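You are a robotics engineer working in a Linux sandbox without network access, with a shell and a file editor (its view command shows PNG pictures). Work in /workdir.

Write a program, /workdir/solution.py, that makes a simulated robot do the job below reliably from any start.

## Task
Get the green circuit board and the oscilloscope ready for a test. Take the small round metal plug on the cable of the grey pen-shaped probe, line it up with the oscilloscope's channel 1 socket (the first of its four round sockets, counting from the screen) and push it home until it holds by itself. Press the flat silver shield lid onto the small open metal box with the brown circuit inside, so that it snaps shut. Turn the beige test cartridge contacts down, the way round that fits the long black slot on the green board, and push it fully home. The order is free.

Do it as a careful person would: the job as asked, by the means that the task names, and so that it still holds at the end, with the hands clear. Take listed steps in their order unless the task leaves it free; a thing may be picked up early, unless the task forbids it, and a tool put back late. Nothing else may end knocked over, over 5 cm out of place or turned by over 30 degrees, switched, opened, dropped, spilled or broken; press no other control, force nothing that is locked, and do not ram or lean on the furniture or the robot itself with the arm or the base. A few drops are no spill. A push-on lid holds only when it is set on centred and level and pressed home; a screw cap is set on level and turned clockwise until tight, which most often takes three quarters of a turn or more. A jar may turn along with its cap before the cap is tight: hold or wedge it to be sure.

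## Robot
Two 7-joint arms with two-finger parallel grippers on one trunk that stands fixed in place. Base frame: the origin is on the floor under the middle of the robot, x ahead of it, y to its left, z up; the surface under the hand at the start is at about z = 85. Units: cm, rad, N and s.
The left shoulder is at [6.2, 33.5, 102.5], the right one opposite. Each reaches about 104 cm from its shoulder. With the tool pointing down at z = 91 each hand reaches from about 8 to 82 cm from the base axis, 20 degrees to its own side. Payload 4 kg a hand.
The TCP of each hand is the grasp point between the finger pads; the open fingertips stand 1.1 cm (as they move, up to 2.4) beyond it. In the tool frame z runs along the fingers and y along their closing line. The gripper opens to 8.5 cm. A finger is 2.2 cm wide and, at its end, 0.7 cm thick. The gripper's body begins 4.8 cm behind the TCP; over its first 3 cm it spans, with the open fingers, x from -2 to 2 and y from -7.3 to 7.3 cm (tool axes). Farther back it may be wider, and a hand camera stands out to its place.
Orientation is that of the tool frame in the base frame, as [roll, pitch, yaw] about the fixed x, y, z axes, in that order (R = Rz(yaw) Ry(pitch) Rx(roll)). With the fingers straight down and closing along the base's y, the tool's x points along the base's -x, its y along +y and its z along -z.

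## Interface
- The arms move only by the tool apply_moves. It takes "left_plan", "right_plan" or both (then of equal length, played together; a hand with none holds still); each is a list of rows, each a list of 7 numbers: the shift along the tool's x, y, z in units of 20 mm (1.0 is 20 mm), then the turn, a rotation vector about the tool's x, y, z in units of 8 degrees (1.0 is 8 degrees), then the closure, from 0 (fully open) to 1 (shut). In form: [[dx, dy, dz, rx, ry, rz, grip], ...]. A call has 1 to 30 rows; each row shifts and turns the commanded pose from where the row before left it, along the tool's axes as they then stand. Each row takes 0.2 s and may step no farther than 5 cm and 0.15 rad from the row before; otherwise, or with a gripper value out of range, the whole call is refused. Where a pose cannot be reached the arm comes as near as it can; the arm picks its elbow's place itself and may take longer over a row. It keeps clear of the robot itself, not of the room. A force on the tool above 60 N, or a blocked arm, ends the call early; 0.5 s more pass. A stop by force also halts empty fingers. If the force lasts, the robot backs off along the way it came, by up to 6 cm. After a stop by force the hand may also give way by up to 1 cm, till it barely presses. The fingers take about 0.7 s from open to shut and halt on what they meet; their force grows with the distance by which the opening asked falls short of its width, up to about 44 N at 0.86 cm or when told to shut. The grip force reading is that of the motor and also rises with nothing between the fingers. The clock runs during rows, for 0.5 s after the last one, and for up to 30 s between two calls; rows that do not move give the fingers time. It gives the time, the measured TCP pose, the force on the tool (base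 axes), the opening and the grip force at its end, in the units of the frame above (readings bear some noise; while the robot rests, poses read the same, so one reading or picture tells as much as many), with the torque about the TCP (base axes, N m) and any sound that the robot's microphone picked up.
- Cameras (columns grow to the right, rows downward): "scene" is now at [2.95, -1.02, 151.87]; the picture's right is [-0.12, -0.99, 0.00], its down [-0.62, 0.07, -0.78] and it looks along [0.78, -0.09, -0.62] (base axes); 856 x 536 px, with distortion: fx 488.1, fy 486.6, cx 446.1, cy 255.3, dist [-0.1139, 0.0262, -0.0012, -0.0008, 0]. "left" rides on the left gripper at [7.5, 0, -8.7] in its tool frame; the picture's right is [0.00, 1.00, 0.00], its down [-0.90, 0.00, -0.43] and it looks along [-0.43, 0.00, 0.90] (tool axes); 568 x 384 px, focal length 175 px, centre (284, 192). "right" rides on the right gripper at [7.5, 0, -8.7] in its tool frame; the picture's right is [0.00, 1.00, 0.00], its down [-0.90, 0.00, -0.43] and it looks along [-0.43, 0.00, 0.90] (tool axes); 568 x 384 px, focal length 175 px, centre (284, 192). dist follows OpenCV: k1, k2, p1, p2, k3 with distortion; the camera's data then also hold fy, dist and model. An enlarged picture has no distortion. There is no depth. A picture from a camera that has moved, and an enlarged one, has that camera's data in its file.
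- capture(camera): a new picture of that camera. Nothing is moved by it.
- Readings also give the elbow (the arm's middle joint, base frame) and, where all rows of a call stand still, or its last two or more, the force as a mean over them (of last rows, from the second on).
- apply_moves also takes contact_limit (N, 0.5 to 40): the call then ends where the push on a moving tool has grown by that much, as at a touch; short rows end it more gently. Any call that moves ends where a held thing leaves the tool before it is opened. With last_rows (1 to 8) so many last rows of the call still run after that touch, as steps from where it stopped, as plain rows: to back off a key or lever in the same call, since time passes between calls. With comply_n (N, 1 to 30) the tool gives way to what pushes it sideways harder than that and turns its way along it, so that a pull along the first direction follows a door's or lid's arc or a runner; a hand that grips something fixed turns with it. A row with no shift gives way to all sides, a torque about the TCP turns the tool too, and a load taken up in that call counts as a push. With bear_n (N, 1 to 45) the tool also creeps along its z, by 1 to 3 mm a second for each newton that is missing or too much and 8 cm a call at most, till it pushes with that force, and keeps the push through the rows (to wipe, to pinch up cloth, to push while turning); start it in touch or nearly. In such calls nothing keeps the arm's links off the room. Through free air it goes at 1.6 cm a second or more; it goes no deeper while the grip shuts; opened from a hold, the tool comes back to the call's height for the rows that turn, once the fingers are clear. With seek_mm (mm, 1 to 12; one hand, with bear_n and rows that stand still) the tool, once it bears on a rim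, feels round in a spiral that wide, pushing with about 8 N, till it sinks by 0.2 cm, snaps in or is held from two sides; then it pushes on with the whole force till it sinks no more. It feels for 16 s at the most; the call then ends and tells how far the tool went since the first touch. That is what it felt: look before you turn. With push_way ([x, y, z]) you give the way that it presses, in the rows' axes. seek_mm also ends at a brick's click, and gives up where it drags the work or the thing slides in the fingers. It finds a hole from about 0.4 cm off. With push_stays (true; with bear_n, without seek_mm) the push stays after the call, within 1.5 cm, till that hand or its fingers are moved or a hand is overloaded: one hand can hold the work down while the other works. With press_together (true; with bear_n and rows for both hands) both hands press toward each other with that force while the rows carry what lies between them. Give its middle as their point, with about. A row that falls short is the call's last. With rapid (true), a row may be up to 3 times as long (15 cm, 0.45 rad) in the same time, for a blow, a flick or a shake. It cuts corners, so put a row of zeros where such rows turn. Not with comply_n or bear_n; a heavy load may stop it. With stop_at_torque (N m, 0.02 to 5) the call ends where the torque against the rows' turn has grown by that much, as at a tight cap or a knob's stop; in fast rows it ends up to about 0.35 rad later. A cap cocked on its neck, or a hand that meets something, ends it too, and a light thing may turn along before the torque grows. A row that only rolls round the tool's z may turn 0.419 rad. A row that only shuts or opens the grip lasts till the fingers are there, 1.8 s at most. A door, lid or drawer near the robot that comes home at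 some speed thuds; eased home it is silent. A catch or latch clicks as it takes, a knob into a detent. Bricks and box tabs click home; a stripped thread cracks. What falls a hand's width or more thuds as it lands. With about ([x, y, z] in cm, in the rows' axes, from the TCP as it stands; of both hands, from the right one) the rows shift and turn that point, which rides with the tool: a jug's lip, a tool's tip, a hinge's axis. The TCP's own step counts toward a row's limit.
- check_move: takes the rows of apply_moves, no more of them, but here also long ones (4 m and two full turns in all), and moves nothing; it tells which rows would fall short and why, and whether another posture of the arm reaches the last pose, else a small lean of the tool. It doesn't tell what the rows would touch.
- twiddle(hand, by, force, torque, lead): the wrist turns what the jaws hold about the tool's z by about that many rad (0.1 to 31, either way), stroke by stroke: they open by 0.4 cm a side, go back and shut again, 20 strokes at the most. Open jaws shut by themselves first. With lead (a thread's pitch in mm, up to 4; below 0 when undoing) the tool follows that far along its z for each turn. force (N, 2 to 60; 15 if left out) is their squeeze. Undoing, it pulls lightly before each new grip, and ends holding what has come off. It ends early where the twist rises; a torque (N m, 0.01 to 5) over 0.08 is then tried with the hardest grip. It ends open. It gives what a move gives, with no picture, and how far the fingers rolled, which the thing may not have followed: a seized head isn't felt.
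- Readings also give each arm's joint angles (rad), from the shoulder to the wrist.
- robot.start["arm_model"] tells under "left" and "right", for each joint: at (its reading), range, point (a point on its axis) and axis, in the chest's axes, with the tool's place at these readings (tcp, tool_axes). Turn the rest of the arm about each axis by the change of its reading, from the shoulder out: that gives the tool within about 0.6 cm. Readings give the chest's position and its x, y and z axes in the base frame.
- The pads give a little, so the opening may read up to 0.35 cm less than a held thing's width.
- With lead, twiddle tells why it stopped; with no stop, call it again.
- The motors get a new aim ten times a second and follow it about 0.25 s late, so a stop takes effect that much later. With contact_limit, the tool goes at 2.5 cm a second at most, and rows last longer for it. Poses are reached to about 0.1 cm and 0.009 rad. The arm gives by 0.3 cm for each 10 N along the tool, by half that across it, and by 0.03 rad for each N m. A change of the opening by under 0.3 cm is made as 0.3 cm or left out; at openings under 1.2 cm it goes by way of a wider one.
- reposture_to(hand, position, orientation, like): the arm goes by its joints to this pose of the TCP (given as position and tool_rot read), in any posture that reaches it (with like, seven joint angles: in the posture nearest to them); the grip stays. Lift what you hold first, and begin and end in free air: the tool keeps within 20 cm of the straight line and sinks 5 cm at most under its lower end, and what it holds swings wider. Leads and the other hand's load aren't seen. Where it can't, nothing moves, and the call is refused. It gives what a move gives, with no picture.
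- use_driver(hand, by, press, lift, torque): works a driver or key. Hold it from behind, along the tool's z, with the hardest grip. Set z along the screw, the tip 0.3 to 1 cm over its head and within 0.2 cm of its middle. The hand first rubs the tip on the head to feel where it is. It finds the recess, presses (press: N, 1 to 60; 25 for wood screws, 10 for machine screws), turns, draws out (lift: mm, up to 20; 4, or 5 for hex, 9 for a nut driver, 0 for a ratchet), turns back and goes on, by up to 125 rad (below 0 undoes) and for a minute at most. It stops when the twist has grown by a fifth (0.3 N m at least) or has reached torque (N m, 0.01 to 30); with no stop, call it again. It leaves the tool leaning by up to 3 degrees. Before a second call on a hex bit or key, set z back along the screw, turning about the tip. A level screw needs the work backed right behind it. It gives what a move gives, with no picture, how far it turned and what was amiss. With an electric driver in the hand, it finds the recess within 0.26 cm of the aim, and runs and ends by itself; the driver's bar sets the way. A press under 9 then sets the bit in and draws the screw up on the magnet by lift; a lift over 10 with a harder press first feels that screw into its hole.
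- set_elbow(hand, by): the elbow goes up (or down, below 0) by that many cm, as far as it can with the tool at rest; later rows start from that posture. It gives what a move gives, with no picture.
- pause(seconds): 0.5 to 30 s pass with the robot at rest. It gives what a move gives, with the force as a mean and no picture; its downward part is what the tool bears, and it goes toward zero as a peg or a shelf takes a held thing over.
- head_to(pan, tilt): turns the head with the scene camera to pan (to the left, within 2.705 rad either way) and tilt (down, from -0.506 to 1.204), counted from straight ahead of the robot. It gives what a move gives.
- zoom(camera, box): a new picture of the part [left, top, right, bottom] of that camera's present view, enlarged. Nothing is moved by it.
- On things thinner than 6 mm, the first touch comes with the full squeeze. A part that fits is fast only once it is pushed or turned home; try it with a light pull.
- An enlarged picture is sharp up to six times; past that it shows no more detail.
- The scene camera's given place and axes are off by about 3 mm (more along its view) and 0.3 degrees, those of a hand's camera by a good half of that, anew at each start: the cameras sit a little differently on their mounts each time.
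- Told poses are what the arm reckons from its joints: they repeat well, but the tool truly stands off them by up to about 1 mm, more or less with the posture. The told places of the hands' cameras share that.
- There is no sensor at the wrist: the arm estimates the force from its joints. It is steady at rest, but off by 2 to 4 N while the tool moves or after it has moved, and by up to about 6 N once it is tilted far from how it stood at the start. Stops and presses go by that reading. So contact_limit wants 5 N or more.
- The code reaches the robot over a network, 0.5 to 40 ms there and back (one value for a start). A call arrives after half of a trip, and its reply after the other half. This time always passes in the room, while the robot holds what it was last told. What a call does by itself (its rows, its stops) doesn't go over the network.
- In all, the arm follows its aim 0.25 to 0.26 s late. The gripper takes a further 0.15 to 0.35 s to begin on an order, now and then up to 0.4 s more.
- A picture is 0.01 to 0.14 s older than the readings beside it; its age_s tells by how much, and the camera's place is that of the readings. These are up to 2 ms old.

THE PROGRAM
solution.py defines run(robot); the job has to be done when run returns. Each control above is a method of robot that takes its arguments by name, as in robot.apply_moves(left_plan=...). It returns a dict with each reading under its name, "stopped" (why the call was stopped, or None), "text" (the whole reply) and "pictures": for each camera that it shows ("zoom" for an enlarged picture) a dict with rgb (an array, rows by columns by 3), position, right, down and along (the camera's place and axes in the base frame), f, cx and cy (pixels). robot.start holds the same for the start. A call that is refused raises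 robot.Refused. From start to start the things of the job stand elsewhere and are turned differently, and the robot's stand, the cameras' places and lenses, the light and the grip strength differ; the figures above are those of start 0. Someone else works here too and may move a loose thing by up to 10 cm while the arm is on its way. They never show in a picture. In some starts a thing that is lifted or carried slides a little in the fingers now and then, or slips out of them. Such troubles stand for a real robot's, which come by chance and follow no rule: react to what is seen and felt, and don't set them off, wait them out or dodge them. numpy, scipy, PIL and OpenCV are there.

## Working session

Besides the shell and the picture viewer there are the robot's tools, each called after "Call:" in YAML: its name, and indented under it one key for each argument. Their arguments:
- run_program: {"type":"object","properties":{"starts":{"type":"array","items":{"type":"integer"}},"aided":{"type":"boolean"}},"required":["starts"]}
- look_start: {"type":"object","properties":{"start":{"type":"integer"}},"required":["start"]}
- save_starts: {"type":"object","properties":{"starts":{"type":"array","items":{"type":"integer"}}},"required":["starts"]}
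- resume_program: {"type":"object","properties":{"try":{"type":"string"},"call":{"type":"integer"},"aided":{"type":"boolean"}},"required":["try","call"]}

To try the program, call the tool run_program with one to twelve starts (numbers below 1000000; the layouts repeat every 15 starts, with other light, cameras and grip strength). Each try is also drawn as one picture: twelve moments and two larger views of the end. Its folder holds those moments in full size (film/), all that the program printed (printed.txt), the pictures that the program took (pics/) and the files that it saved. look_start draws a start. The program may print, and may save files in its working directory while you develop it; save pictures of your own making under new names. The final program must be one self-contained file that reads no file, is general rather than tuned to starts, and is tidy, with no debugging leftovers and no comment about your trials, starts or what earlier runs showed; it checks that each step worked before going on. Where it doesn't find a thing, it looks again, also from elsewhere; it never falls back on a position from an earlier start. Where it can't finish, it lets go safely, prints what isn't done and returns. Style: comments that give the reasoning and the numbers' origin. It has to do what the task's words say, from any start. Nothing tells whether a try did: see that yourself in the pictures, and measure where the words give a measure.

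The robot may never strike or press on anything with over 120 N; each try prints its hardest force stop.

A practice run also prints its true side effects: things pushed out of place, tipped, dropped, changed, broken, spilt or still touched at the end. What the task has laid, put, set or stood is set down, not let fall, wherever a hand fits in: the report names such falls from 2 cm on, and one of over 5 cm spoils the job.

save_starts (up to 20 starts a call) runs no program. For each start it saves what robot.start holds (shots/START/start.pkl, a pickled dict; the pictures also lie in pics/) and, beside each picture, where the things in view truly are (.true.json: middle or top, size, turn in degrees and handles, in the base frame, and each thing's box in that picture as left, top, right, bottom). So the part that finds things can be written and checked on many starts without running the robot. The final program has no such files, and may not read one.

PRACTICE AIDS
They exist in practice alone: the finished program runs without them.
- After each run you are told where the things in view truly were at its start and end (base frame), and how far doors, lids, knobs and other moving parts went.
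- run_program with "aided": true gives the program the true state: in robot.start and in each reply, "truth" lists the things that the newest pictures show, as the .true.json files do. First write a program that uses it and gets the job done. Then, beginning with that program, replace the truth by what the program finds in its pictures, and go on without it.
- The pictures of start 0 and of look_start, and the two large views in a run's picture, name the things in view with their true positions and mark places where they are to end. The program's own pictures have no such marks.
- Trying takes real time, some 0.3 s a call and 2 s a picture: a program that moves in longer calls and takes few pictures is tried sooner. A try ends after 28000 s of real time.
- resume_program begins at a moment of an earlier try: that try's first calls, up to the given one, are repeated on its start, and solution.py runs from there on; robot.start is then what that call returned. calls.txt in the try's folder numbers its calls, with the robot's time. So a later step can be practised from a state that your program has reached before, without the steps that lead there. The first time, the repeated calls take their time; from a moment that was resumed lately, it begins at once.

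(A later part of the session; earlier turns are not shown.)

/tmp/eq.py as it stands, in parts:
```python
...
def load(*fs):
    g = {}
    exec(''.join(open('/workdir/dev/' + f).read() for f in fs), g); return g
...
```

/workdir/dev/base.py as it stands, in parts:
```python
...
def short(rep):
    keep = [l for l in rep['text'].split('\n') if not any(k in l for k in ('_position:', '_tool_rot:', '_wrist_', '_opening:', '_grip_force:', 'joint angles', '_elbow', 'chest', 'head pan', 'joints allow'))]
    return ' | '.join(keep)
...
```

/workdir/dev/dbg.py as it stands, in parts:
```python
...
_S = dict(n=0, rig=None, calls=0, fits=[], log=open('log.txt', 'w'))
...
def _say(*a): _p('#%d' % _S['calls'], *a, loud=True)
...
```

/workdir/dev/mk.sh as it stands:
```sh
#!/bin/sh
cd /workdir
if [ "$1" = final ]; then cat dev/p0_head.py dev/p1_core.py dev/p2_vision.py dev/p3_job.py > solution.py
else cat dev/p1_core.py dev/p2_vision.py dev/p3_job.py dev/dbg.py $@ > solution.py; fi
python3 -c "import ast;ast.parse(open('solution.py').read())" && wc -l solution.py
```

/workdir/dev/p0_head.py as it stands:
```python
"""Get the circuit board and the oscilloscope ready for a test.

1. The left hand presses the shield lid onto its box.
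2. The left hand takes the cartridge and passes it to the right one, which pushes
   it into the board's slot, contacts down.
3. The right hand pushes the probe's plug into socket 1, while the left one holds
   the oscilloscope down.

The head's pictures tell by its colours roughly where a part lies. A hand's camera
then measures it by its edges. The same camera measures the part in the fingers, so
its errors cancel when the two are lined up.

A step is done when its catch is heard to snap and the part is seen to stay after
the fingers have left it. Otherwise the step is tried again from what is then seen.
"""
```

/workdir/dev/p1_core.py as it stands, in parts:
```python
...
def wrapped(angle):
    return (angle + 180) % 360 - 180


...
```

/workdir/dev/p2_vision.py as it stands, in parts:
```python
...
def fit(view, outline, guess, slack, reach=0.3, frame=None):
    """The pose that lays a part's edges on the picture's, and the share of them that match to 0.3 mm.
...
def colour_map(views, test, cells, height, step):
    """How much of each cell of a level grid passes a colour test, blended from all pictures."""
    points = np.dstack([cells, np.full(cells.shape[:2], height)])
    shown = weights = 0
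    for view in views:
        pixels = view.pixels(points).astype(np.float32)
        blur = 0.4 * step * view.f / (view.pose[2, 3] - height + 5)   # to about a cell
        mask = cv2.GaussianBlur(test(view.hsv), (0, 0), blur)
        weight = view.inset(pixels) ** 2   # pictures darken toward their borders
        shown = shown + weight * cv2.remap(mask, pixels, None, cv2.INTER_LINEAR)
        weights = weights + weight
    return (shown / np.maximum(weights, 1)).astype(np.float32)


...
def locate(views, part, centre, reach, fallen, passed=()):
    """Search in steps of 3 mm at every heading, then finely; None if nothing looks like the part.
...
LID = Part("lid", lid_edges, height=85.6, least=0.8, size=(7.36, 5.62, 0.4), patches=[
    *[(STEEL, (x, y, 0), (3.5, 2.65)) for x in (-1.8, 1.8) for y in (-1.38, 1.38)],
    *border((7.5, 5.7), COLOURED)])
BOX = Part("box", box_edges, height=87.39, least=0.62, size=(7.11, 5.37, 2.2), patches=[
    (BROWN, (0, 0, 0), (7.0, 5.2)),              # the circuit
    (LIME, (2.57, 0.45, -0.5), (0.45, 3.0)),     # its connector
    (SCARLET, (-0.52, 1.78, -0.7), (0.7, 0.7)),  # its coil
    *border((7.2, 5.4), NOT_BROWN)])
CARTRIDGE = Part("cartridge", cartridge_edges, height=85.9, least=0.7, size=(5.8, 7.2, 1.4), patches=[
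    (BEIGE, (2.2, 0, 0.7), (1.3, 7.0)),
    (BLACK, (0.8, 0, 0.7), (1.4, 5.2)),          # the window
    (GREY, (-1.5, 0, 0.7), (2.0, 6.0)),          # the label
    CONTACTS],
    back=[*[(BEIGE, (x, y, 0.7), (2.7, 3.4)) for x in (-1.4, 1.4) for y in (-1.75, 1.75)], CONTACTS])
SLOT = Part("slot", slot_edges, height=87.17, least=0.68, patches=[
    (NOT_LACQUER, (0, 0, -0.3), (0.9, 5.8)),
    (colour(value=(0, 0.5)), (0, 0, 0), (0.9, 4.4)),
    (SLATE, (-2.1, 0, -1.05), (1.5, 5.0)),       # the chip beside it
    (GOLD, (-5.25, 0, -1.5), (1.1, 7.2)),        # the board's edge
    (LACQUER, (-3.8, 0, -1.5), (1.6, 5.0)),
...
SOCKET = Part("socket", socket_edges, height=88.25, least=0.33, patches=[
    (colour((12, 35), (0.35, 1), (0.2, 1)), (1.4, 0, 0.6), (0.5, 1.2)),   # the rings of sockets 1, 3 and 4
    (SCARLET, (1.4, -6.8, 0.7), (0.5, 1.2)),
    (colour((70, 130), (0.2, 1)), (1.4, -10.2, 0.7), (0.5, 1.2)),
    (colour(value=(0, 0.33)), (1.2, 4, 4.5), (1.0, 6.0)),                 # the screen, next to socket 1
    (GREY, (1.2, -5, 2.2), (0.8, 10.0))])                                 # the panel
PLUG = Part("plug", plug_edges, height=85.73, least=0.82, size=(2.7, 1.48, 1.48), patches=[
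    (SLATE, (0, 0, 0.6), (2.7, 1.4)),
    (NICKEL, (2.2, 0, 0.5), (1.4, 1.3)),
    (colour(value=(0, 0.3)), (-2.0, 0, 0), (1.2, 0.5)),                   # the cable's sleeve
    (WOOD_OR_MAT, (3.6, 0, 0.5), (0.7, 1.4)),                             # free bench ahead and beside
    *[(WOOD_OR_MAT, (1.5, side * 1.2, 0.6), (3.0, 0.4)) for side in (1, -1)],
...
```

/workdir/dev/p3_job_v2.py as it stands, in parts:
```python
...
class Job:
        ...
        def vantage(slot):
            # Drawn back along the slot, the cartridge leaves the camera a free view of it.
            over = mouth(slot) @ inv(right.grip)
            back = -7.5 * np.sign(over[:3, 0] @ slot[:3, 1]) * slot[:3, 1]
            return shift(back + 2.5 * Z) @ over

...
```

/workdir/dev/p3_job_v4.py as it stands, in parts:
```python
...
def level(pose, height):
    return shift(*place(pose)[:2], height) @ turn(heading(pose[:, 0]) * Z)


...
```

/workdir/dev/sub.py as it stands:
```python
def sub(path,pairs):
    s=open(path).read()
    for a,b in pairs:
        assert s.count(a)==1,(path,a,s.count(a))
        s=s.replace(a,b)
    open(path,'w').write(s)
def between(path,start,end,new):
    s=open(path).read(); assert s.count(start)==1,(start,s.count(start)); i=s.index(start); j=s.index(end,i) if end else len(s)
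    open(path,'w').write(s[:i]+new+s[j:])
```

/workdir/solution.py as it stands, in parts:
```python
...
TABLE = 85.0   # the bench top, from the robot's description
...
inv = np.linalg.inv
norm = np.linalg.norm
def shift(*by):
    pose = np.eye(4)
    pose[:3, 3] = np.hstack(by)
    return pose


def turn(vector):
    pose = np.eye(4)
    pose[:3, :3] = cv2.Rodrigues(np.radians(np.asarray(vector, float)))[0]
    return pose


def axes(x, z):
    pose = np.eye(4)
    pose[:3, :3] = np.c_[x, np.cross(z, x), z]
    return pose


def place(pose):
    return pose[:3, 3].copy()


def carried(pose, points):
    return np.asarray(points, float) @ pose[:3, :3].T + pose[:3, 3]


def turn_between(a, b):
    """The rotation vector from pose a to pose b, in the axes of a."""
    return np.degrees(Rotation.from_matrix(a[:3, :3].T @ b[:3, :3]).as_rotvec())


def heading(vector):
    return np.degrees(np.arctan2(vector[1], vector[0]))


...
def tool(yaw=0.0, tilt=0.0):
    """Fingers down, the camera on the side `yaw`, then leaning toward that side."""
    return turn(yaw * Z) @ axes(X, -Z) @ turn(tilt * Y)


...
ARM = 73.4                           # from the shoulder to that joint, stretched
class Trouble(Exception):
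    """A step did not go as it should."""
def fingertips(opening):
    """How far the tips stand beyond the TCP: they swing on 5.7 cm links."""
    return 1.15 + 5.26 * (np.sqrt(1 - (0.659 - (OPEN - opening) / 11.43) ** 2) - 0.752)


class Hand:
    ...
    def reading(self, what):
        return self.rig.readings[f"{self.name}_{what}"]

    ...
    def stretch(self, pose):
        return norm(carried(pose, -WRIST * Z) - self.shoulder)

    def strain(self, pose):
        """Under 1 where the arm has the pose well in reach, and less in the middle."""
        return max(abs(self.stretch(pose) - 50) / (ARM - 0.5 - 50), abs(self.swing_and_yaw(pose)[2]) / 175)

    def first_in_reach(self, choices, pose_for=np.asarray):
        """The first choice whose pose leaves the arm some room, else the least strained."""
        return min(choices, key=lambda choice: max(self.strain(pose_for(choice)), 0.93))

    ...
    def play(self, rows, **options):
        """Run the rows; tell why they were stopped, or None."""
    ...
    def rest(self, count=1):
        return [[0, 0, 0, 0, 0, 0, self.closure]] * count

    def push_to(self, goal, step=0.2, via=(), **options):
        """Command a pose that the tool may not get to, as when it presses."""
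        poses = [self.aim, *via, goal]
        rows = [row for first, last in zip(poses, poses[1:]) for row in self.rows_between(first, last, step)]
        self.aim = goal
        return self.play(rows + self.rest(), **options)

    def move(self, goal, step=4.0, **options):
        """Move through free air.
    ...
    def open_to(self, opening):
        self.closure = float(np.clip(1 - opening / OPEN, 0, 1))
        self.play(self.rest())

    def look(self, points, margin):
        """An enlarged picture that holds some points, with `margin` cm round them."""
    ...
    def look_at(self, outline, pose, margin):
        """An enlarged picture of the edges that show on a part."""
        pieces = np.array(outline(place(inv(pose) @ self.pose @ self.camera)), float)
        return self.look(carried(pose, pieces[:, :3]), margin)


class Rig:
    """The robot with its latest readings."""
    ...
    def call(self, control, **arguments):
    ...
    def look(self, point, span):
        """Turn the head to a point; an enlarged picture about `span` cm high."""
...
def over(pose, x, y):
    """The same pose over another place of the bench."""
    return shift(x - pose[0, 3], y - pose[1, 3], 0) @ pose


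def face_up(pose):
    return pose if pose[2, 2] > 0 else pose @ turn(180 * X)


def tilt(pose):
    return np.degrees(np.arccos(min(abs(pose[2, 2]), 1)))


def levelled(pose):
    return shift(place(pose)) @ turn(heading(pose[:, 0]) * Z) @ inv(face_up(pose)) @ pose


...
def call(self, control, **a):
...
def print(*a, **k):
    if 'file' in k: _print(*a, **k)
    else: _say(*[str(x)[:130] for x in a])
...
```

```bash
cd /workdir; python3 - <<'EOF'
exec(open('dev/sub.py').read())
sub('dev/p2_vision.py', [("    shown = weights = 0\n", "    shown = weights = np.zeros(cells.shape[:2])\n")])
EOF
cat > dev/p3_job.py <<'EOF'


# ---------------------------------------------------------------------------
# The job
# ---------------------------------------------------------------------------

BENCH = (60, 0), (36, 75)   # the middle of the bench, and how far from it the arms can work
CLEAR = 104.0               # a height of the TCP that clears all things in mid bench
FIRM = 30.0                 # the most that a push fit takes, in N
TOUCH = 5.0                 # the lightest touch that tops the error of the arm's force estimate

# How far a guess may be off, along and about a part's axes or, if held, the tool's.
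RESTING = (1, 1, 0.3, 0.2, 0.2, 10)        # on the bench it lies level
FALLEN = (1, 1, 1.5, 15, 15, 10)           # after a fall it may lean on something
HELD = (0.5, 0.02, 0.5, 0.06, 0.5, 0.06)   # in the fingers it can only slide in the pads' plane
MATCH = 0.62                               # a true fit matches a greater share of the edges than this

LID_SEAT = shift(0, 0, 0.45)   # the lid's top as it meets the box, from the rim
CARD_TIP = shift(-4.5, 0, 0)   # the end of the contacts, in the cartridge's frame
UPRIGHT = axes(Z, -X)          # the cartridge in the slot's frame; its label says "label to the gold edge"
PLUG_TIP = shift(2.97, 0, 0)   # the end of the barrel, in the plug's frame


def squared(grip):
    """A part's pose in the tool as the jaws force it: centred, and flat against the pads."""
    normal = grip[:3, abs(grip[1, :3]).argmax()]
    rotation = turn(np.degrees(np.cross(normal, Y)) * np.sign(normal[1])) @ shift(-place(grip)) @ grip
    return shift(place(grip) * (1, 0, 1)) @ rotation


class Push:
    """A held part on its way along `way`: at `target` it meets the mouth, `home` cm farther it is home."""

    def __init__(self, hand, target, way, home):
        self.hand, self.target, self.way, self.home = hand, target, way, home
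        self.unloaded = hand.force
        hand.rig.snapped = False

    @property
    def depth(self):
        return (place(self.hand.pose @ self.hand.grip) - place(self.target)) @ self.way

    @property
    def force(self):
        return (self.unloaded - self.hand.force) @ self.way

    def press(self, force):
        """Push on up to a force or a snap. The arm gives 1 cm for about 20 N, so a step adds 3 to 8 N."""
        for _ in range(12):
            missing = force - self.force
            if self.hand.rig.snapped or missing < 1.5 or self.depth > self.home + 0.6:
                break
            if self.hand.push_to(shift(self.way * np.clip(missing / 20, 0.15, 0.4)) @ self.hand.aim):
                break

    def ease(self):
        """Take most of the push off, lest the hand lurch as it lets go.

        The force may read up to 6 N too high, so a little stays: it must not become a pull.
        """
        for _ in range(3):
            if self.force > 8:
                self.hand.push_to(shift(-self.way * self.force / 25) @ self.hand.aim, 0.4)

    def seek(self):
        """Feel round on the rim for the mouth, which takes a part only within about 1 mm."""
        self.ease()
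        way = self.hand.pose[:3, :3].T @ self.way
        self.hand.play(self.hand.rest(2), bear_n=12, seek_mm=3, push_way=way.tolist())
        self.hand.aim = self.hand.pose

    def rock(self, tip, angle):
        """Tip the part about its front end, the one way in which the pads do not square it."""
        pivot = shift(carried(self.hand.grip, place(tip)))
        self.hand.push_to(self.hand.aim @ pivot @ turn(angle * Y) @ inv(pivot), 0.2)

    def finish(self):
        """Ease off; with no snap back out step by step, for the catch may still take."""
        self.ease()
        for _ in range(8):
            if not self.hand.rig.snapped and self.depth > -1.2:
                self.hand.push_to(shift(-0.5 * self.way) @ self.hand.aim, 0.5)
        if not self.hand.rig.snapped:
            raise Trouble(f"the {self.hand.load.name} did not snap home")


class Job:
    def __init__(self, robot):
        self.rig = Rig(robot)
        self.left, self.right = self.hands = self.rig.left, self.rig.right
        self.places = {}   # the latest pose of each part that has been found
        self.fallen = {}   # where each part that got loose was last held
        self.tiles = []    # the head's latest pictures of the bench
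        self.misses = 0    # how often the fingers have shut without the part

    # -- moving ------------------------------------------------------------

    @staticmethod
    def go(hand, goal, step=4.0, **options):
        """Move, and make sure that the hand has met nothing and got there."""
        stopped = hand.move(goal, step, **options)
        if stopped:
            raise Trouble(stopped)
        if norm(place(hand.pose) - place(goal)) > 0.7:
            raise Trouble(f"the {hand.name} hand cannot reach {place(goal).round()}")

    @staticmethod
    def raised(hand, pose, height=CLEAR):
        """Drawn back along the fingers and up to a height, and in where the arm is too short."""
        way = Z - pose[:3, 2]
        pose = shift(way / way[2] * max(height - pose[2, 3], 0)) @ pose
        inward = (hand.shoulder - place(pose)) * (1, 1, 0)
        return shift(inward / norm(inward) * max(hand.stretch(pose) - ARM + 1.5, 0) * 1.3) @ pose

    def travel(self, hand, goal):
        """Go to a pose; if it is more than a hand's width off, over the top of the things between.

        A load goes no higher than it has to, so that a fall does it no harm.
        """
        if hand.reading("joint angles")[1] < 0:
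            self.unfold(hand)
        if norm(place(goal)[:2] - place(hand.aim)[:2]) > 14:
            height = CLEAR if hand.load is None else max(goal[2, 3], hand.aim[2, 3])
            for pose in (hand.aim, goal):
                if pose[2, 3] < height - 1:
                    self.go(hand, self.raised(hand, pose, height))
        self.go(hand, goal, 3.0)

    def park(self, hand):
        """Out of the head's view and of the other hand's way; a load stays over the bench."""
        goal = shift(28, 55 * hand.side, 115) @ tool(30 * hand.side, 10)
        if hand.load:
            self.travel(hand, over(hand.aim, 40, 36 * hand.side))
        elif norm(place(hand.pose) - place(goal)) > 1:
            if hand.aim[2, 3] < CLEAR - 1:
                self.go(hand, self.raised(hand, hand.aim))
            hand.move(goal, 3.0)

    def unfold(self, hand):
        """Bring an upper arm that leans back over the upright by its joints.

        On a straight line the shoulder might turn over there, and soon meet its end.
        The joint angles are those of the arm model with the elbow up, straight ahead.
        """
        if hand.aim[2, 3] < CLEAR - 1:
            hand.move(self.raised(hand, hand.aim), 2.0)
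        self.rig.call("reposture_to", hand=hand.name, position=[52, 33.5 * hand.side, 110],
                      orientation=[np.pi, 0, 0], like=[0, 0.35, 0, 1.25, 0, 1.54, 0])
        hand.aim = hand.pose

    @staticmethod
    def lift_off(hand):
        """Rise straight up. After a lasting push the first move only takes the load off."""
        height = hand.pose[2, 3] + 2.5
        for _ in range(4):
            if hand.pose[2, 3] < height - 0.5:
                hand.aim = hand.pose
                hand.move(shift(0, 0, 2.5) @ hand.aim, 0.8)

    # -- looking -----------------------------------------------------------

    @staticmethod
    def calibrate(hand):
        """Find where the camera sits on its mount, up to 3 mm off, from how it sees its own fingers."""
        slack = (0.3, 0.3, 0.3, 0.01, 0.01, 0.01)
        best = MATCH
        for x, y in ((38, 35), (34, 25), (36, 45)):   # over the bare front of the bench, till the fit is good
            if best < 0.85:
                hand.move(shift(x, y * hand.side, 112) @ tool(0, 35))
                view = hand.look_at(finger_edges, hand.pose, 1.2)
                fingers, _ = fit(view, finger_edges, hand.pose, slack, 0.6)
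                fingers, match = fit(view, finger_edges, fingers, slack, 0.3)
                if match > best:
                    best, hand.camera = match, inv(fingers) @ view.pose

    def survey(self):
        """Picture the whole bench with the head, in six overlapping tiles of 40 by 26 degrees."""
        for hand in self.hands:
            self.park(hand)
        self.tiles = [self.rig.look(pan * sweep, dip, 26) for dip, sweep in ((38, 1), (54, -1)) for pan in (-34, 0, 34)]
        return self.tiles

    def fly_over(self):
        """Picture the bench from above, each empty hand its own half: the front, then leaning, the back."""
        views = []
        for hand in self.hands:
            if hand.load is None:
                for y, lean in itertools.product((10, 32, 54), (-10, 35)):
                    self.travel(hand, shift(53, y * hand.side, 112) @ tool(0, lean))
                    views.append(hand.look([carried(hand.pose, (3, 0, 26))], 14))   # just past the fingertips
                self.park(hand)
        return views

    def whereabouts(self, part, passed=()):
        """Where a part was last seen, or else where pictures of the bench show it, to about 1 cm.

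        The head's latest pictures come first, round the place of a fall if there was
        one. Then the head looks again, and then the hands do, from above.
        """
        if part in self.places:
            return self.places[part]
        fallen = part in self.fallen
        likely = (self.fallen[part], (18, 18)) if fallen else BENCH
        for views, region in ((lambda: self.tiles or self.survey(), likely), (self.survey, BENCH),
                              (self.fly_over, BENCH)):
            pose = locate(views(), part, *region, fallen, passed)
            if pose is not None:
                self.places[part] = pose
                return pose
        raise Trouble(f"the {part.name} is nowhere to be seen")

    def measure(self, hand, part, *guesses):
        """A resting part's exact pose from a close picture, or None if it is not there."""
        view = hand.look_at(part.edges, guesses[0], 1.0)
        if part in self.fallen:
            leans = [0 * X] + [angle * axis for angle in (-40, -20, 20, 40) for axis in (X, Y)]
            guesses = [*guesses, *(fit(view, part.edges, guess @ turn(lean), FALLEN, 0.7)[0]
                                   for guess in guesses for lean in leans)]
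        fits = [fit(view, part.edges, guess, RESTING) for guess in guesses]
        # Of two fits that match alike, the more level one is likelier.
        pose, match = max(fits, key=lambda one: one[1] - 0.002 * tilt(one[0]))
        if match < MATCH or not -0.6 < pose[2, 3] - part.height < (4 if part in self.fallen else 0.6):
            return None
        self.places[part] = levelled(pose) if tilt(pose) < 3 else pose
        return self.places[part]

    def inspect(self, hand, part, vantage):
        """Bring a hand to `vantage(pose)` over a part and measure the part from there.

        The part may have been moved by up to 10 cm meanwhile, so the hand first searches
        that far round the place and follows it. Each new attempt looks from a little
        elsewhere; where the hand finds nothing, the whole bench is searched anew.
        """
        passed = []
        for attempt in range(6):
            guess = self.whereabouts(part, passed)
            self.travel(hand, vantage(guess) @ shift(0, 0.7 * (attempt % 3), -0.7 * (attempt % 3)))
            seen = locate([hand.look([place(guess)], 13)], part, place(guess), (11, 11), part in self.fallen)
            if seen is not None and norm((place(seen) - place(guess))[:2]) > 1.8:
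                self.places[part] = seen
                continue
            ends = (0, 180) if part is LID else (0,)   # its patches look alike both ways round
            pose = None if seen is None else self.measure(hand, part, *[seen @ turn(end * Z) for end in ends])
            if pose is not None:
                return pose
            if seen is None or attempt % 2:
                # After two failures the place may be that of a thing that only looks alike.
                passed = [place(guess)] if attempt % 2 and not passed else []
                del self.places[part]
                self.tiles = []
        raise Trouble(f"the {part.name} cannot be made out")

    def lose(self, part, pose):
        """A part has got loose at `pose`: the search for it begins under that place."""
        self.fallen[part] = place(pose)
        self.places[part] = shift(place(pose)[:2], part.height) @ turn(heading(pose[:, 0]) * Z)

    @staticmethod
    def check_grip(hand):
        """Measure how the held part lies in the fingers.

        Its weight may have drawn it down. If no such slide fits well, a push or the cable
        may have shoved or turned it. The guesses lie as far apart as a fit reaches.
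        """
        part, grip = hand.load, squared(hand.grip)
        known = hand.pose @ grip
        view = hand.look_at(part.edges, known, 1.3)
        down = hand.pose[2, :3] * (-1, 0, -1)
        down /= max(norm(down), 0.1)

        def best(changes):
            # Of two fits that match alike, the one nearer to the known grip is likelier.
            fits = [fit(view, part.edges, hand.pose @ change @ grip, HELD, frame=hand.pose) for change in changes]
            return max(fits, key=lambda one: one[1] - 0.1 * norm(place(inv(known) @ one[0]))
                       - 0.002 * norm(turn_between(known, one[0])))

        slides = [shift(slide * down) for slide in (0, 0.35, 0.7, 1.05)]
        pose, match = best(slides)
        if match < (MATCH if part is LID else 0.78):   # the thin lid has no room to turn in the fingers
            pose, match = best(slides + [shift(x, 0, z) @ turn(angle * Y) for x in (-0.6, 0, 0.6)
                                         for z in (-0.6, 0, 0.6) for angle in range(-24, 25, 8)])
        if match < MATCH - 0.1:   # the fingers hide some of its edges
            raise Trouble(f"the {part.name} does not show in the {hand.name} hand")
        hand.grip = inv(hand.pose) @ pose

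    # -- taking and letting go ---------------------------------------------

    def seize(self, hand, part, pose):
        """Shut the fingers on a part; they must stop at its width."""
        hand.load, hand.grip, hand.slipped = part, squared(inv(hand.pose) @ pose), False
        # 0.75 cm under the lid's width gives nearly the full force, and spares the box if the lid slips.
        hand.open_to(hand.width - 0.75 if part is LID else 0)
        if not hand.holds:
            hand.load = None
            self.misses += 1
            raise Trouble(f"the {hand.name} hand missed the {part.name}")

    def take(self, hand, part, pose, grasp, gap):
        """Take a part that lies at `pose`, with the tool at `grasp` and the jaws `gap` cm wider than it.

        The part is measured once more from close by. It is low, so the open fingers feel
        for the bench and then rise by 1 mm more than their tips will swing down in shutting.
        """
        hold = inv(pose) @ grasp
        width = part.size[abs(hold[:3, 1]).argmax()]
        hand.open_to(width + gap)
        self.go(hand, grasp @ shift(0, 0, -3.5), 2.0)
        pose = self.measure(hand, part, pose)
        if pose is None:
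            raise Trouble(f"the {part.name} is no longer under the hand")
        grasp = pose @ hold
        up = Z - grasp[2, 1] * grasp[:3, 1]   # in the pads' plane
        self.go(hand, shift(1.6 * up) @ grasp, 1.0)
        swing = (fingertips(width) - fingertips(width + gap)) * -grasp[2, 2]
        if (hand.move(shift(0.2 * up) @ grasp, 0.4, contact_limit=TOUCH + 3)
                or hand.move(shift(-(swing + 0.8) * up) @ grasp, 0.12, contact_limit=TOUCH)):
            grasp = shift((swing + 0.1) * up) @ hand.aim
        hand.move(grasp, 0.2)
        self.seize(hand, part, pose)

    @staticmethod
    def rescue_grasp(hand, part, pose):
        """For a fallen part: as steeply as the arm reaches, and with the camera never low.

        The fingers go 3 mm deep to its sides, or to the lid's ends where those lie more level.
        """
        ends = part is LID and abs(pose[2, 0]) < abs(pose[2, 1]) + 0.1
        tips = shift(0, 0, -fingertips(part.size[0 if ends else 1]))
        grasps = [face_up(pose) @ shift(0, 0, -0.3) @ tool(yaw + 90 * ends, lean) @ tips
                  for lean in range(0, 61, 5) for yaw in (0, 180)]
        return hand.first_in_reach(sorted((grasp for grasp in grasps if grasp[2, 0] > -0.15), key=tilt))

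    def pick(self, hand, part, grasp, gap):
        """Find a part and take it; `grasp(pose)` gives the tool's pose for it.

        One that has fallen so that it leans, or that this grasp is awkward,
        is first taken from above and laid straight.
        """
        back = shift(-2, 0, -8)   # from there the camera sees the whole part, between the fingers
        hand.open_to(max(part.size[:2]) + gap)
        if part in self.fallen:
            pose = self.inspect(hand, part, lambda pose: self.rescue_grasp(hand, part, pose) @ back)
            if tilt(pose) > 8 or tilt(grasp(pose)) > 40 or hand.strain(grasp(pose)) > 0.95:
                self.take(hand, part, pose, self.rescue_grasp(hand, part, pose), max(gap, 1.1))
                self.lay_down(hand)
        pose = self.inspect(hand, part, lambda pose: grasp(pose) @ back)
        self.take(hand, part, pose, grasp(pose), gap)

    @staticmethod
    def release(hand, back=5):
        """Open a little wider than the part and draw back along the fingers."""
        hand.open_to(hand.width + (0.6 if hand.width > 5 else 1.6))
        hand.load, hand.aim = None, hand.pose
        hand.move(hand.aim @ shift(0, 0, -back), 1.0)

    def lay_down(self, hand):
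        """Set the load down on the bare front of the bench, pointing to the middle.

        If it cannot be taken there, it is lowered where it is, till it touches.
        """
        part = hand.load
        slope = 30 if abs(hand.grip[1, 2]) > 0.5 else 0   # a finger under it needs room
        lying = turn(-slope * Y) @ turn(180 * (hand.grip[2, 2] > 0.3) * X) @ inv(hand.grip)
        rise = 3.5 if part is LID else 5   # enough to clear the box, or the board
        spot = shift(37, 32 if hand is self.left else -20, part.height + rise)
        try:
            self.go(hand, self.raised(hand, hand.aim, hand.aim[2, 3] + rise), 2.0)
            self.travel(hand, hand.first_in_reach([spot @ turn(yaw * hand.side * Z) @ lying for yaw in (-90, 90)]))
        except Trouble:
            if hand.slipped:
                raise
        hand.move(shift(0, 0, TABLE - hand.aim[2, 3]) @ hand.aim, 0.4, contact_limit=TOUCH)
        self.lose(part, hand.pose @ hand.grip)
        self.release(hand)

    # -- pushing home ------------------------------------------------------

    def line_up(self, hand, target, way):
        """Bring the held part to 0.3 cm short of `target`, after a last look at how it lies in the fingers.

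        Several short moves one way let the aim make up for the joints' friction.
        """
        self.go(hand, shift(-1.8 * way) @ target @ inv(hand.grip), 1.5)
        self.check_grip(hand)
        for gap in (1.1, 0.6, 0.3):
            self.go(hand, shift(-gap * way) @ target @ inv(hand.grip), 0.3)

    def insert(self, hand, mouth, way, tip, home, first_push):
        """Push the held part's `tip` into a mouth till it snaps, `home` cm in.

        A push of `first_push` N takes it over 3 mm in, unless it sits on the rim. Then the
        hand feels for the mouth, if that is within the 3 mm that it feels round.
        """
        self.line_up(hand, mouth @ inv(tip), way)
        push = Push(hand, mouth @ inv(tip), way, home)
        push.press(first_push)
        if not self.rig.snapped:
            self.check_grip(hand)
            astray = norm(np.cross(carried(hand.pose @ hand.grip, place(tip)) - place(mouth), way))
            if push.depth < 0.3 and astray < 0.3:
                push.seek()
        # The catch only takes a part that stands straight, so it is rocked to 2.5 and 5 degrees either way.
        for angle in (0, 2.5, -5, 7.5, -10):
            if not self.rig.snapped and push.depth > 0.3:
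                push.rock(tip, angle)
                push.press(FIRM)
        push.finish()

    def let_go(self, hand):
        """Let go of a part that has snapped home, and see that it stays."""
        part, pose = hand.load, hand.pose @ hand.grip
        self.release(hand, 3)
        _, match = fit(hand.look_at(part.edges, pose, 1.3), part.edges, pose, (0.3, 0.3, 0.3, 1, 1, 1), 0.5)
        if not self.rig.snapped or match < MATCH - 0.2:   # what it sits in hides some of its edges
            self.lose(part, pose)
            raise Trouble(f"the {part.name} does not stay")

    # -- the lid -----------------------------------------------------------

    def lid_grasp(self, lid):
        """Square over its ends, the fingertips 1 mm above its rim.

        After a miss the sides serve by turns, for something may lie in a finger's way.
        """
        across = self.misses % 2
        above = lid @ shift(0, 0, fingertips(LID.size[across]) - 0.3)
        return min((above @ tool(yaw + 90 * across) for yaw in (90, -90)), key=self.left.strain)

    def carry_lid(self, goal):
        """Lift the lid gently, turn it there and take it across, low over the bench.

        A long way leads along the bare front of the bench, where a fall would hit nothing.
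        """
        hand = self.left
        turned = over(goal, *place(hand.aim)[:2])
        lifted = turned @ turn(heading((inv(turned) @ hand.aim)[:, 0]) * Z)
        rising = [shift(share * (place(lifted) - place(hand.aim))) @ hand.aim for share in (0.2, 0.6)]
        far = turned[1, 3] - goal[1, 3] > 18
        detour = [over(goal, 42, y) for y in (turned[1, 3], goal[1, 3] + 8)] if far else []
        self.go(hand, goal, via=[*rising, lifted, turned, *detour])

    def box_under_lid(self, box):
        """The box's pose by what shows of its rim past the held lid; None if it has gone from there.

        The near side alone makes up 0.63 of the edges, so a match of 0.8 needs the corners too.
        """
        view = self.left.look_at(rim_edges, box, 1.0)
        for off in (0, -0.25, 0.25):   # a fall of the lid may have nudged it
            pose, match = fit(view, rim_edges, box @ shift(off, off, 0), RESTING)
            if match > 0.8 and (abs(place(pose) - place(box)) < (0.5, 0.5, 0.2)).all():
                self.places[BOX] = levelled(pose)
                return self.places[BOX]
        return None

    def shut_lid(self):
        """The held lid hides most of the box, so the empty hand measures the box first."""
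        hand = self.left
        fresh = hand.load is None
        if fresh:
            if LID not in self.fallen:   # a fallen lid may lie on the box
                self.inspect(hand, BOX, lambda box: shift(place(box) + (-7, 0, 7)) @ tool())
            self.pick(hand, LID, self.lid_grasp, 1.1)
        box = self.whereabouts(BOX)
        # It fits both ways round; the first brings its holes nearest to the trimmers.
        seat = hand.first_in_reach([LID_SEAT, LID_SEAT @ turn(180 * Z)], lambda seat: box @ seat @ inv(hand.grip))

        def above(box, height):
            return shift(0, 0, height) @ box @ seat @ inv(hand.grip)

        if fresh:
            self.carry_lid(above(box, 1.8))
            box = self.box_under_lid(box)
        if not fresh or box is None:
            # Drawn back 7 cm, the lid leaves the camera a free view straight down into the box.
            box = self.inspect(hand, BOX, lambda box: above(box, 1.8) @ shift(-7, 0, 0))
            self.go(hand, above(box, 1.8), 2.0)
        self.check_grip(hand)
        self.go(hand, above(box, 0.35), 0.35)
        push = Push(hand, box @ seat, -Z, home=0.3)
        hand.push_to(above(box, -0.1))
        push.press(FIRM)
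        push.finish()
        self.let_go(hand)

    # -- the cartridge -----------------------------------------------------

    @staticmethod
    def cartridge_grasp(cartridge):
        """By its two narrow sides, leaning back 33 degrees: for reach, and to leave its top end free."""
        return face_up(cartridge) @ shift(-0.4, 0, 1.37) @ tool(0, 33)

    def hand_over(self):
        """Pass the cartridge to the right hand, low over the bare front of the bench.

        That hand takes it by its faces, from the top end, and leans along the slot no
        more than it has to for reach. The cartridge slopes so that both hands clear the bench.
        """
        left, right = self.hands
        seated = self.whereabouts(SLOT) @ UPRIGHT @ inv(CARD_TIP)
        grasps = [shift(1.6, 0, 0) @ axes(Y, -X) @ turn(lean * Y) for lean in sorted(range(-36, 16, 2), key=abs)]
        grasp = right.first_in_reach(grasps, lambda grasp: seated @ grasp)
        meeting = shift(40, 4, 93) @ turn(-90 * Z) @ turn(-30 * Y) @ turn(-10 * X)
        if left.grip[2, 2] > 0:   # it was lying on its face
            meeting = meeting @ turn(180 * X)
        # The hands close in by turns, so that neither sweeps through the other's place.
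        self.go(left, shift(0, 8, 0) @ meeting @ inv(left.grip), 3.0)
        right.open_to(3.5)
        self.travel(right, meeting @ shift(9, 0, 0) @ grasp)
        self.check_grip(left)
        self.go(left, meeting @ inv(left.grip), 2.0)
        self.go(right, meeting @ shift(5, 0, 0) @ grasp, 1.5)
        self.check_grip(left)
        cartridge = left.pose @ left.grip
        self.go(right, cartridge @ shift(4.5, 0, 0) @ grasp, 1.5)
        self.go(right, cartridge @ grasp, 0.5, contact_limit=TOUCH + 3)
        self.seize(right, CARTRIDGE, cartridge)
        self.release(left)
        self.park(left)

    def slot_vantage(self, slot):
        """Drawn back along the slot till the camera sees all of it past the cartridge's corner."""
        hand = self.right
        above = shift(0, 0, 2.5) @ slot @ UPRIGHT @ inv(CARD_TIP)
        vantages = []
        for lean in range(0, -31, -3):
            swung = above @ inv(hand.grip) @ turn(lean * Y)
            eye = carried(inv(slot) @ swung, place(hand.camera))
            corner = carried(inv(slot) @ swung @ hand.grip, np.array(CARTRIDGE.size) * (-0.5, 0.5, 0))
            hidden = corner[1] - (eye[1] - corner[1]) * corner[2] / (eye[2] - corner[2])
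            vantages.append(shift(-(hidden + 3.5) * slot[:3, 1]) @ swung)   # the slot's ears end 3 cm out
        return hand.first_in_reach(vantages)

    def clear_socket(self, socket):
        """If the seated cartridge bars the way to the socket, slide the board aside by it.

        The hand with the plug is 13 cm wide, and lower than the cartridge's top
        within 12 cm of the socket. The board goes well under the 5 cm that it may.
        """
        hand = self.right
        corners = carried(inv(socket) @ hand.pose @ hand.grip, [(0, y, z) for y in (-3.6, 3.6) for z in (-0.7, 0.7)])
        side = np.sign(corners[:, 1].mean())
        overlap = (7 - side * corners[corners[:, 0] > -12, 1]).max(initial=0)
        if overlap > 0:
            hand.move(shift(side * min(overlap, 3.2) * socket[:3, 1]) @ hand.aim, 0.3, contact_limit=12)

    def seat_cartridge(self):
        left, right = self.hands
        socket = self.whereabouts(SOCKET)
        if right.load is None:
            if left.load is None:
                # Opened no wider than this, the fingers stay clear of the power supply beside it.
                self.pick(left, CARTRIDGE, self.cartridge_grasp, 0.65)
                self.go(left, shift(0, 0, 1) @ left.aim, 0.8)
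                self.go(left, shift(-4, -2, 3) @ left.aim, 2.0)
                self.check_grip(left)
            self.hand_over()
        slot = self.inspect(right, SLOT, self.slot_vantage)
        # The bench backs the board, so the first push may be firm enough for the catch.
        self.insert(right, slot @ UPRIGHT, -Z, CARD_TIP, home=0.9, first_push=22)
        self.clear_socket(socket)
        self.let_go(right)

    # -- the plug ----------------------------------------------------------

    @staticmethod
    def plug_grasp(plug, lean):
        """By the dark body, from behind, the lower corners of the 2.2 cm wide fingers just off the bench."""
        tips = shift(0.8, 0, 1.1 * np.sin(np.radians(lean)) - 0.6)
        return plug @ tips @ tool(0, lean) @ shift(0, 0, -fingertips(PLUG.size[1]))

    def hold_scope(self, socket):
        """The oscilloscope is too light to take the plug's push, so the shut left hand presses it down.

        The fingertips go to its top, 14.4 cm above the sockets and clear of its buttons and its handle.
        """
        hand = self.left
        top = hand.first_in_reach([socket @ shift(4.3, 6, 14.4) @ tool(-35, lean) @ shift(0, 0, -fingertips(0))
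                                   for lean in range(40, 66, 2)])
        hand.open_to(0)
        self.travel(hand, shift(-8, 4, 6) @ top)
        self.go(hand, shift(0, 0, 2.5) @ top, 2.0)
        if not hand.move(shift(0, 0, -1.5) @ top, 0.4, contact_limit=TOUCH + 1):
            raise Trouble("the left hand did not meet the oscilloscope's top")
        way = hand.pose[:3, :3].T @ (-Z - 0.1 * socket[:3, 0])   # down, and a little against the plug
        hand.play(hand.rest(4), bear_n=FIRM, push_way=way.tolist(), push_stays=True)

    def connect_plug(self):
        hand = self.right
        socket = self.whereabouts(SOCKET)
        if hand.load is None:
            # The least lean that reaches the socket keeps the hand highest over the board.
            pushed = socket @ shift(2.5, 0, 0) @ inv(PLUG_TIP)
            lean = hand.first_in_reach(range(40, 66), lambda lean: self.plug_grasp(pushed, lean))
            self.pick(hand, PLUG, lambda pose: self.plug_grasp(pose, lean), 1.7)
            self.go(hand, shift(0, 0, 1) @ hand.aim, 0.8)
            self.check_grip(hand)
            # The cable has to pass in front of the soldering iron that stands between, and over the cartridge.
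            self.go(hand, shift(min(56 - hand.aim[0, 3], 0), 6, 97 - hand.aim[2, 3]) @ hand.aim)
            self.go(hand, shift(55, place(socket)[1] - 26, 97) @ tool(0, lean))
            self.go(hand, shift(66, place(socket)[1] - 2, 98) @ tool(0, lean))
        socket = self.inspect(hand, SOCKET, lambda socket: socket @ shift(-5, 0, 5) @ inv(hand.grip @ PLUG_TIP))
        try:
            self.hold_scope(socket)
            # The left hand may have shifted the oscilloscope a little.
            self.go(hand, socket @ shift(-3, 0, 2) @ inv(hand.grip @ PLUG_TIP), 1.5)
            socket = self.measure(hand, SOCKET, socket)
            if socket is None:
                raise Trouble("the socket is no longer in front of the plug")
            # A light first push, for on the socket's rim a hard one would turn the plug in the fingers.
            self.insert(hand, socket, socket[:3, 0], PLUG_TIP, home=1.25, first_push=11)
            self.let_go(hand)
        finally:
            self.lift_off(self.left)

    # -- the whole ---------------------------------------------------------

    def recover(self):
        """After trouble: see what the hands still hold, and get the empty ones clear."""
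        for hand in self.hands:
            hand.aim = hand.pose
            if hand.load:
                hand.play(hand.rest(3))   # empty jaws need a moment to run shut
                if not hand.holds:
                    self.lose(hand.load, hand.pose @ hand.grip)
                    hand.load = None
            if hand.load is None and hand.pose[2, 3] < CLEAR:
                hand.open_to(hand.reading("opening") + 1.0)
                hand.move(hand.aim @ shift(0, 0, -5), 1.5)

    def empty_hands(self):
        for hand in self.hands:
            if hand.load:
                self.lay_down(hand)

    def attempt(self, action):
        """Tell whether an action went through; if not, leave the hands ready for the next."""
        try:
            action()
        except Trouble as trouble:
            print(f"Trouble: {trouble}.")
            with contextlib.suppress(Trouble):
                self.recover()
            return False
        return True

    def complete(self, step):
        """Up to three rounds of four tries. After each the part is laid down, which allows a new grip."""
        for _ in range(3):
            if any(self.attempt(step) for _ in range(4)):
                return True
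            self.attempt(self.empty_hands)
        return False

    def get_ready(self):
        for hand in self.hands:
            self.calibrate(hand)
            self.park(hand)

    def get_clear(self):
        for hand in self.hands:
            hand.move(self.raised(hand, hand.aim), 2.0)
            hand.move(shift(-8, 0, 2) @ hand.aim)


def run(robot):
    job = Job(robot)
    job.attempt(job.get_ready)
    # The plug comes last, so that its cable never lies in the way.
    steps = {"shutting the lid": job.shut_lid,
             "seating the cartridge": job.seat_cartridge,
             "connecting the plug": job.connect_plug}
    undone = [name for name, step in steps.items() if not job.complete(step)]
    job.attempt(job.get_clear)
    print(f"Not done: {', '.join(undone)}." if undone else "All three steps are done.")
EOF
sh dev/mk.sh final; awk 'length > 120 {print FILENAME": "FNR": "length}' solution.py; python3 -m pyflakes solution.py 2>&1 | head; diff <(python3 - <<'EOF'
import ast
def strip(f):
    t = ast.parse(open(f).read())
    for n in ast.walk(t):
        if isinstance(n, (ast.FunctionDef, ast.ClassDef)) and ast.get_docstring(n): n.body = n.body[1:] or [ast.Pass()]
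    return ast.unparse(t)
print(strip('/workdir/dev/p3_job_v7.py'))
EOF
) <(python3 - <<'EOF'
import ast
def strip(f):
    t = ast.parse(open(f).read())
    for n in ast.walk(t):
        if isinstance(n, (ast.FunctionDef, ast.ClassDef)) and ast.get_docstring(n): n.body = n.body[1:] or [ast.Pass()]
    return ast.unparse(t)
print(strip('/workdir/dev/p3_job.py'))
EOF
) | grep '^[<>]' | cut -c1-200
```

```text
1380 solution.py
python3.13: No module named pyflakes
> BENCH = ((60, 0), (36, 75))
> FIRM = 30.0
> TOUCH = 5.0
< def over(pose, x, y):
<     return shift(x - pose[0, 3], y - pose[1, 3], 0) @ pose
< 
< def face_up(pose):
<     return pose if pose[2, 2] > 0 else pose @ turn(180 * X)
< 
< def tilt(pose):
<     return np.degrees(np.arccos(min(abs(pose[2, 2]), 1)))
< 
< def levelled(pose):
<     return shift(place(pose)) @ turn(heading(pose[:, 0]) * Z) @ inv(face_up(pose)) @ pose
< 
<         self.left, self.right = (self.rig.left, self.rig.right)
>         self.left, self.right = self.hands = (self.rig.left, self.rig.right)
<     def go(self, hand, goal, step=4.0, **options):
>     @staticmethod
>     def go(hand, goal, step=4.0, **options):
<     def lift_off(self, hand):
>     @staticmethod
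>     def lift_off(hand):
<     def calibrate(self, hand):
>     @staticmethod
>     def calibrate(hand):
<         for hand in (self.left, self.right):
>         for hand in self.hands:
<         ways = [turn(pan * Z) @ turn(tilt * Y) for tilt, side in ((38, 1), (54, -1)) for pan in (-34 * side, 0, 34 * side)]
<         self.tiles = [self.rig.look(self.rig.head_place + 100 * way[:3, 0], 46) for way in ways]
>         self.tiles = [self.rig.look(pan * sweep, dip, 26) for dip, sweep in ((38, 1), (54, -1)) for pan in (-34, 0, 34)]
>         return self.tiles
> 
>     def fly_over(self):
>         views = []
>         for hand in self.hands:
>             if hand.load is None:
>                 for y, lean in itertools.product((10, 32, 54), (-10, 35)):
>                     self.travel(hand, shift(53, y * hand.side, 112) @ tool(0, lean))
>                     views.append(hand.look([carried(hand.pose, (3, 0, 26))], 14))
>                 self.park(hand)
>         return views
<         for again in (False, True):
<             if part not in self.places:
<                 if again or not self.tiles:
<                     self.survey()
<                 fallen = part in self.fallen
<                 region = (self.fallen[part], (18, 18)) if fallen and (not again) else ((60, 0), (36, 75))
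<                 pose = locate(self.tiles, part, *region, fallen, passed)
<                 if pose is not None:
<                     self.places[part] = pose
<         if part not in self.places:
<             raise Trouble(f'the {part.name} is nowhere to be seen')
<         return self.places[part]
>         if part in self.places:
>             return self.places[part]
>         fallen = part in self.fallen
>         likely = (self.fallen[part], (18, 18)) if fallen else BENCH
>         for views, region in ((lambda: self.tiles or self.survey(), likely), (self.survey, BENCH), (self.fly_over, BENCH)):
>             pose = locate(views(), part, *region, fallen, passed)
>             if pose is not None:
>                 self.places[part] = pose
>                 return pose
>         raise Trouble(f'the {part.name} is nowhere to be seen')
<         pose, match = max(fits, key=lambda f: f[1] - 0.002 * tilt(f[0]))
>         pose, match = max(fits, key=lambda one: one[1] - 0.002 * tilt(one[0]))
<     def check_grip(self, hand):
>     @staticmethod
>     def check_grip(hand):
<             return max(fits, key=lambda f: f[1] - 0.1 * norm(place(inv(known) @ f[0])) - 0.002 * norm(turn_between(known, f[0])))
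>             return max(fits, key=lambda one: one[1] - 0.1 * norm(place(inv(known) @ one[0])) - 0.002 * norm(turn_between(known, one[0])))
<         if abs(hand.reading('opening') - hand.width) > 0.35:
>         if not hand.holds:
<         if hand.move(shift(0.2 * up) @ grasp, 0.4, contact_limit=8) or hand.move(shift(-(swing + 0.8) * up) @ grasp, 0.12, contact_limit=5):
>         if hand.move(shift(0.2 * up) @ grasp, 0.4, contact_limit=TOUCH + 3) or hand.move(shift(-(swing + 0.8) * up) @ grasp, 0.12, contact_limit=TOUCH):
<         return hand.first_in_reach(sorted((g for g in grasps if g[2, 0] > -0.15), key=tilt))
>         return hand.first_in_reach(sorted((grasp for grasp in grasps if grasp[2, 0] > -0.15), key=tilt))
<     def release(self, hand, back=5):
>     @staticmethod
>     def release(hand, back=5):
<         hand.move(shift(0, 0, TABLE - hand.aim[2, 3]) @ hand.aim, 0.4, contact_limit=5)
>         hand.move(shift(0, 0, TABLE - hand.aim[2, 3]) @ hand.aim, 0.4, contact_limit=TOUCH)
<     def insert(self, hand, mouth, way, tip, home, probe):
>     def insert(self, hand, mouth, way, tip, home, first_push):
<         push.press(probe)
>         push.press(first_push)
<                 push.press(30)
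>                 push.press(FIRM)
<         detour = [over(goal, 42, y) for y in (turned[1, 3], goal[1, 3] + 8) if far]
>         detour = [over(goal, 42, y) for y in (turned[1, 3], goal[1, 3] + 8)] if far else []
<         push = Push(hand, box @ seat, -Z, 0.3)
>         push = Push(hand, box @ seat, -Z, home=0.3)
<         push.press(30)
>         push.press(FIRM)
<     def cartridge_grasp(self, cartridge):
>     @staticmethod
>     def cartridge_grasp(cartridge):
<         left, right = (self.left, self.right)
>         left, right = self.hands
<         self.go(right, cartridge @ grasp, 0.5, contact_limit=8)
>         self.go(right, cartridge @ grasp, 0.5, contact_limit=TOUCH + 3)
<             corner = carried(inv(slot) @ swung @ hand.grip, (-2.9, 3.6, 0))
>             corner = carried(inv(slot) @ swung @ hand.grip, np.array(CARTRIDGE.size) * (-0.5, 0.5, 0))
<         left, right = (self.left, self.right)
>         left, right = self.hands
<         self.insert(right, slot @ UPRIGHT, -Z, CARD_TIP, 0.9, 22)
>         self.insert(right, slot @ UPRIGHT, -Z, CARD_TIP, home=0.9, first_push=22)
<     def plug_grasp(self, plug, lean):
>     @staticmethod
>     def plug_grasp(plug, lean):
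<         if not hand.move(shift(0, 0, -1.5) @ top, 0.4, contact_limit=6):
>         if not hand.move(shift(0, 0, -1.5) @ top, 0.4, contact_limit=TOUCH + 1):
<         hand.play(hand.rest(4), bear_n=30, push_way=way.tolist(), push_stays=True)
>         hand.play(hand.rest(4), bear_n=FIRM, push_way=way.tolist(), push_stays=True)
<             self.insert(hand, socket, socket[:3, 0], PLUG_TIP, 1.25, 11)
>             self.insert(hand, socket, socket[:3, 0], PLUG_TIP, home=1.25, first_push=11)
<         for hand in (self.left, self.right):
>         for hand in self.hands:
<                 if hand.slipped or abs(hand.reading('opening') - hand.width) > 0.35:
>                 if not hand.holds:
<     def start_afresh(self):
<         for hand in (self.left, self.right):
>     def empty_hands(self):
>         for hand in self.hands:
<             self.attempt(self.start_afresh)
>             self.attempt(self.empty_hands)
<         for hand in (self.left, self.right):
>         for hand in self.hands:
<         for hand in (self.left, self.right):
>         for hand in self.hands:
<     print('Not done: ' + ', '.join(undone) + '.' if undone else 'All three steps are done.')
>     print(f"Not done: {', '.join(undone)}." if undone else 'All three steps are done.')
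```

```bash
cd /workdir; ls runs | tail -3; wc -l solution.py dev/p0_head.py dev/p1_core.py dev/p2_vision.py dev/p3_job.py; grep -n "_wrap(cls" -A6 dev/dbg.py
```

```text
030_start97
030_start98
030_start99
  1380 solution.py
    16 dev/p0_head.py
   311 dev/p1_core.py
   379 dev/p2_vision.py
   674 dev/p3_job.py
  2760 total
50:def _wrap(cls, name):
51-    old = getattr(cls, name)
52-    def deco(f):
53-        setattr(cls, name, lambda self, *a, **k: f(old, self, *a, **k))
54-    return deco
55-@_wrap(Job, 'measure')
56-def _(old, self, hand, part, guess, *a):
```

```bash
cd /workdir
python3 - <<'EOF'
exec(open('dev/sub.py').read())
sub('dev/dbg.py', [("    old = getattr(cls, name)\n", """    old = getattr(cls, name)
    if isinstance(cls.__dict__[name], staticmethod): old = (lambda g: lambda self, *a, **k: g(*a, **k))(old)
""")])
EOF
cat > dev/inj4.py <<'EOF'

# ---- dev: the head's pictures are not used
import os
_N = int(os.getcwd().split('start')[-1]) if 'start' in os.getcwd() else -1
_whole = _run
def _run(robot):
    if _N % 15 in (0, 4):
        Job.survey = lambda self: ([self.park(h) for h in self.hands], [])[1]
        return _whole(robot)
    job = Job(robot); job.attempt(job.get_ready)
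    a = job.survey(); b = job.fly_over()
    _pk.dump([dict(rgb=v.rgb.astype(np.uint8), f=v.f, cx=v.centre[0], cy=v.centre[1], pose=v.pose) for v in b], open('fly.pkl', 'wb'))
    for part in (LID, BOX, CARTRIDGE, SLOT, SOCKET, PLUG):
        p = locate(a, part, *BENCH, False); s = _S['scores'][-1]
        q = locate(b, part, *BENCH, False); t = _S['scores'][-1]
        _say(part.name, '%.2f %.2f' % (s, t), None if p is None or q is None else np.r_[place(q) - place(p), wrapped(heading(q[:, 0]) - heading(p[:, 0]))][[0, 1, 3]].round(1))
EOF
sh dev/mk.sh dev/inj4.py
```

```text
1505 solution.py
```

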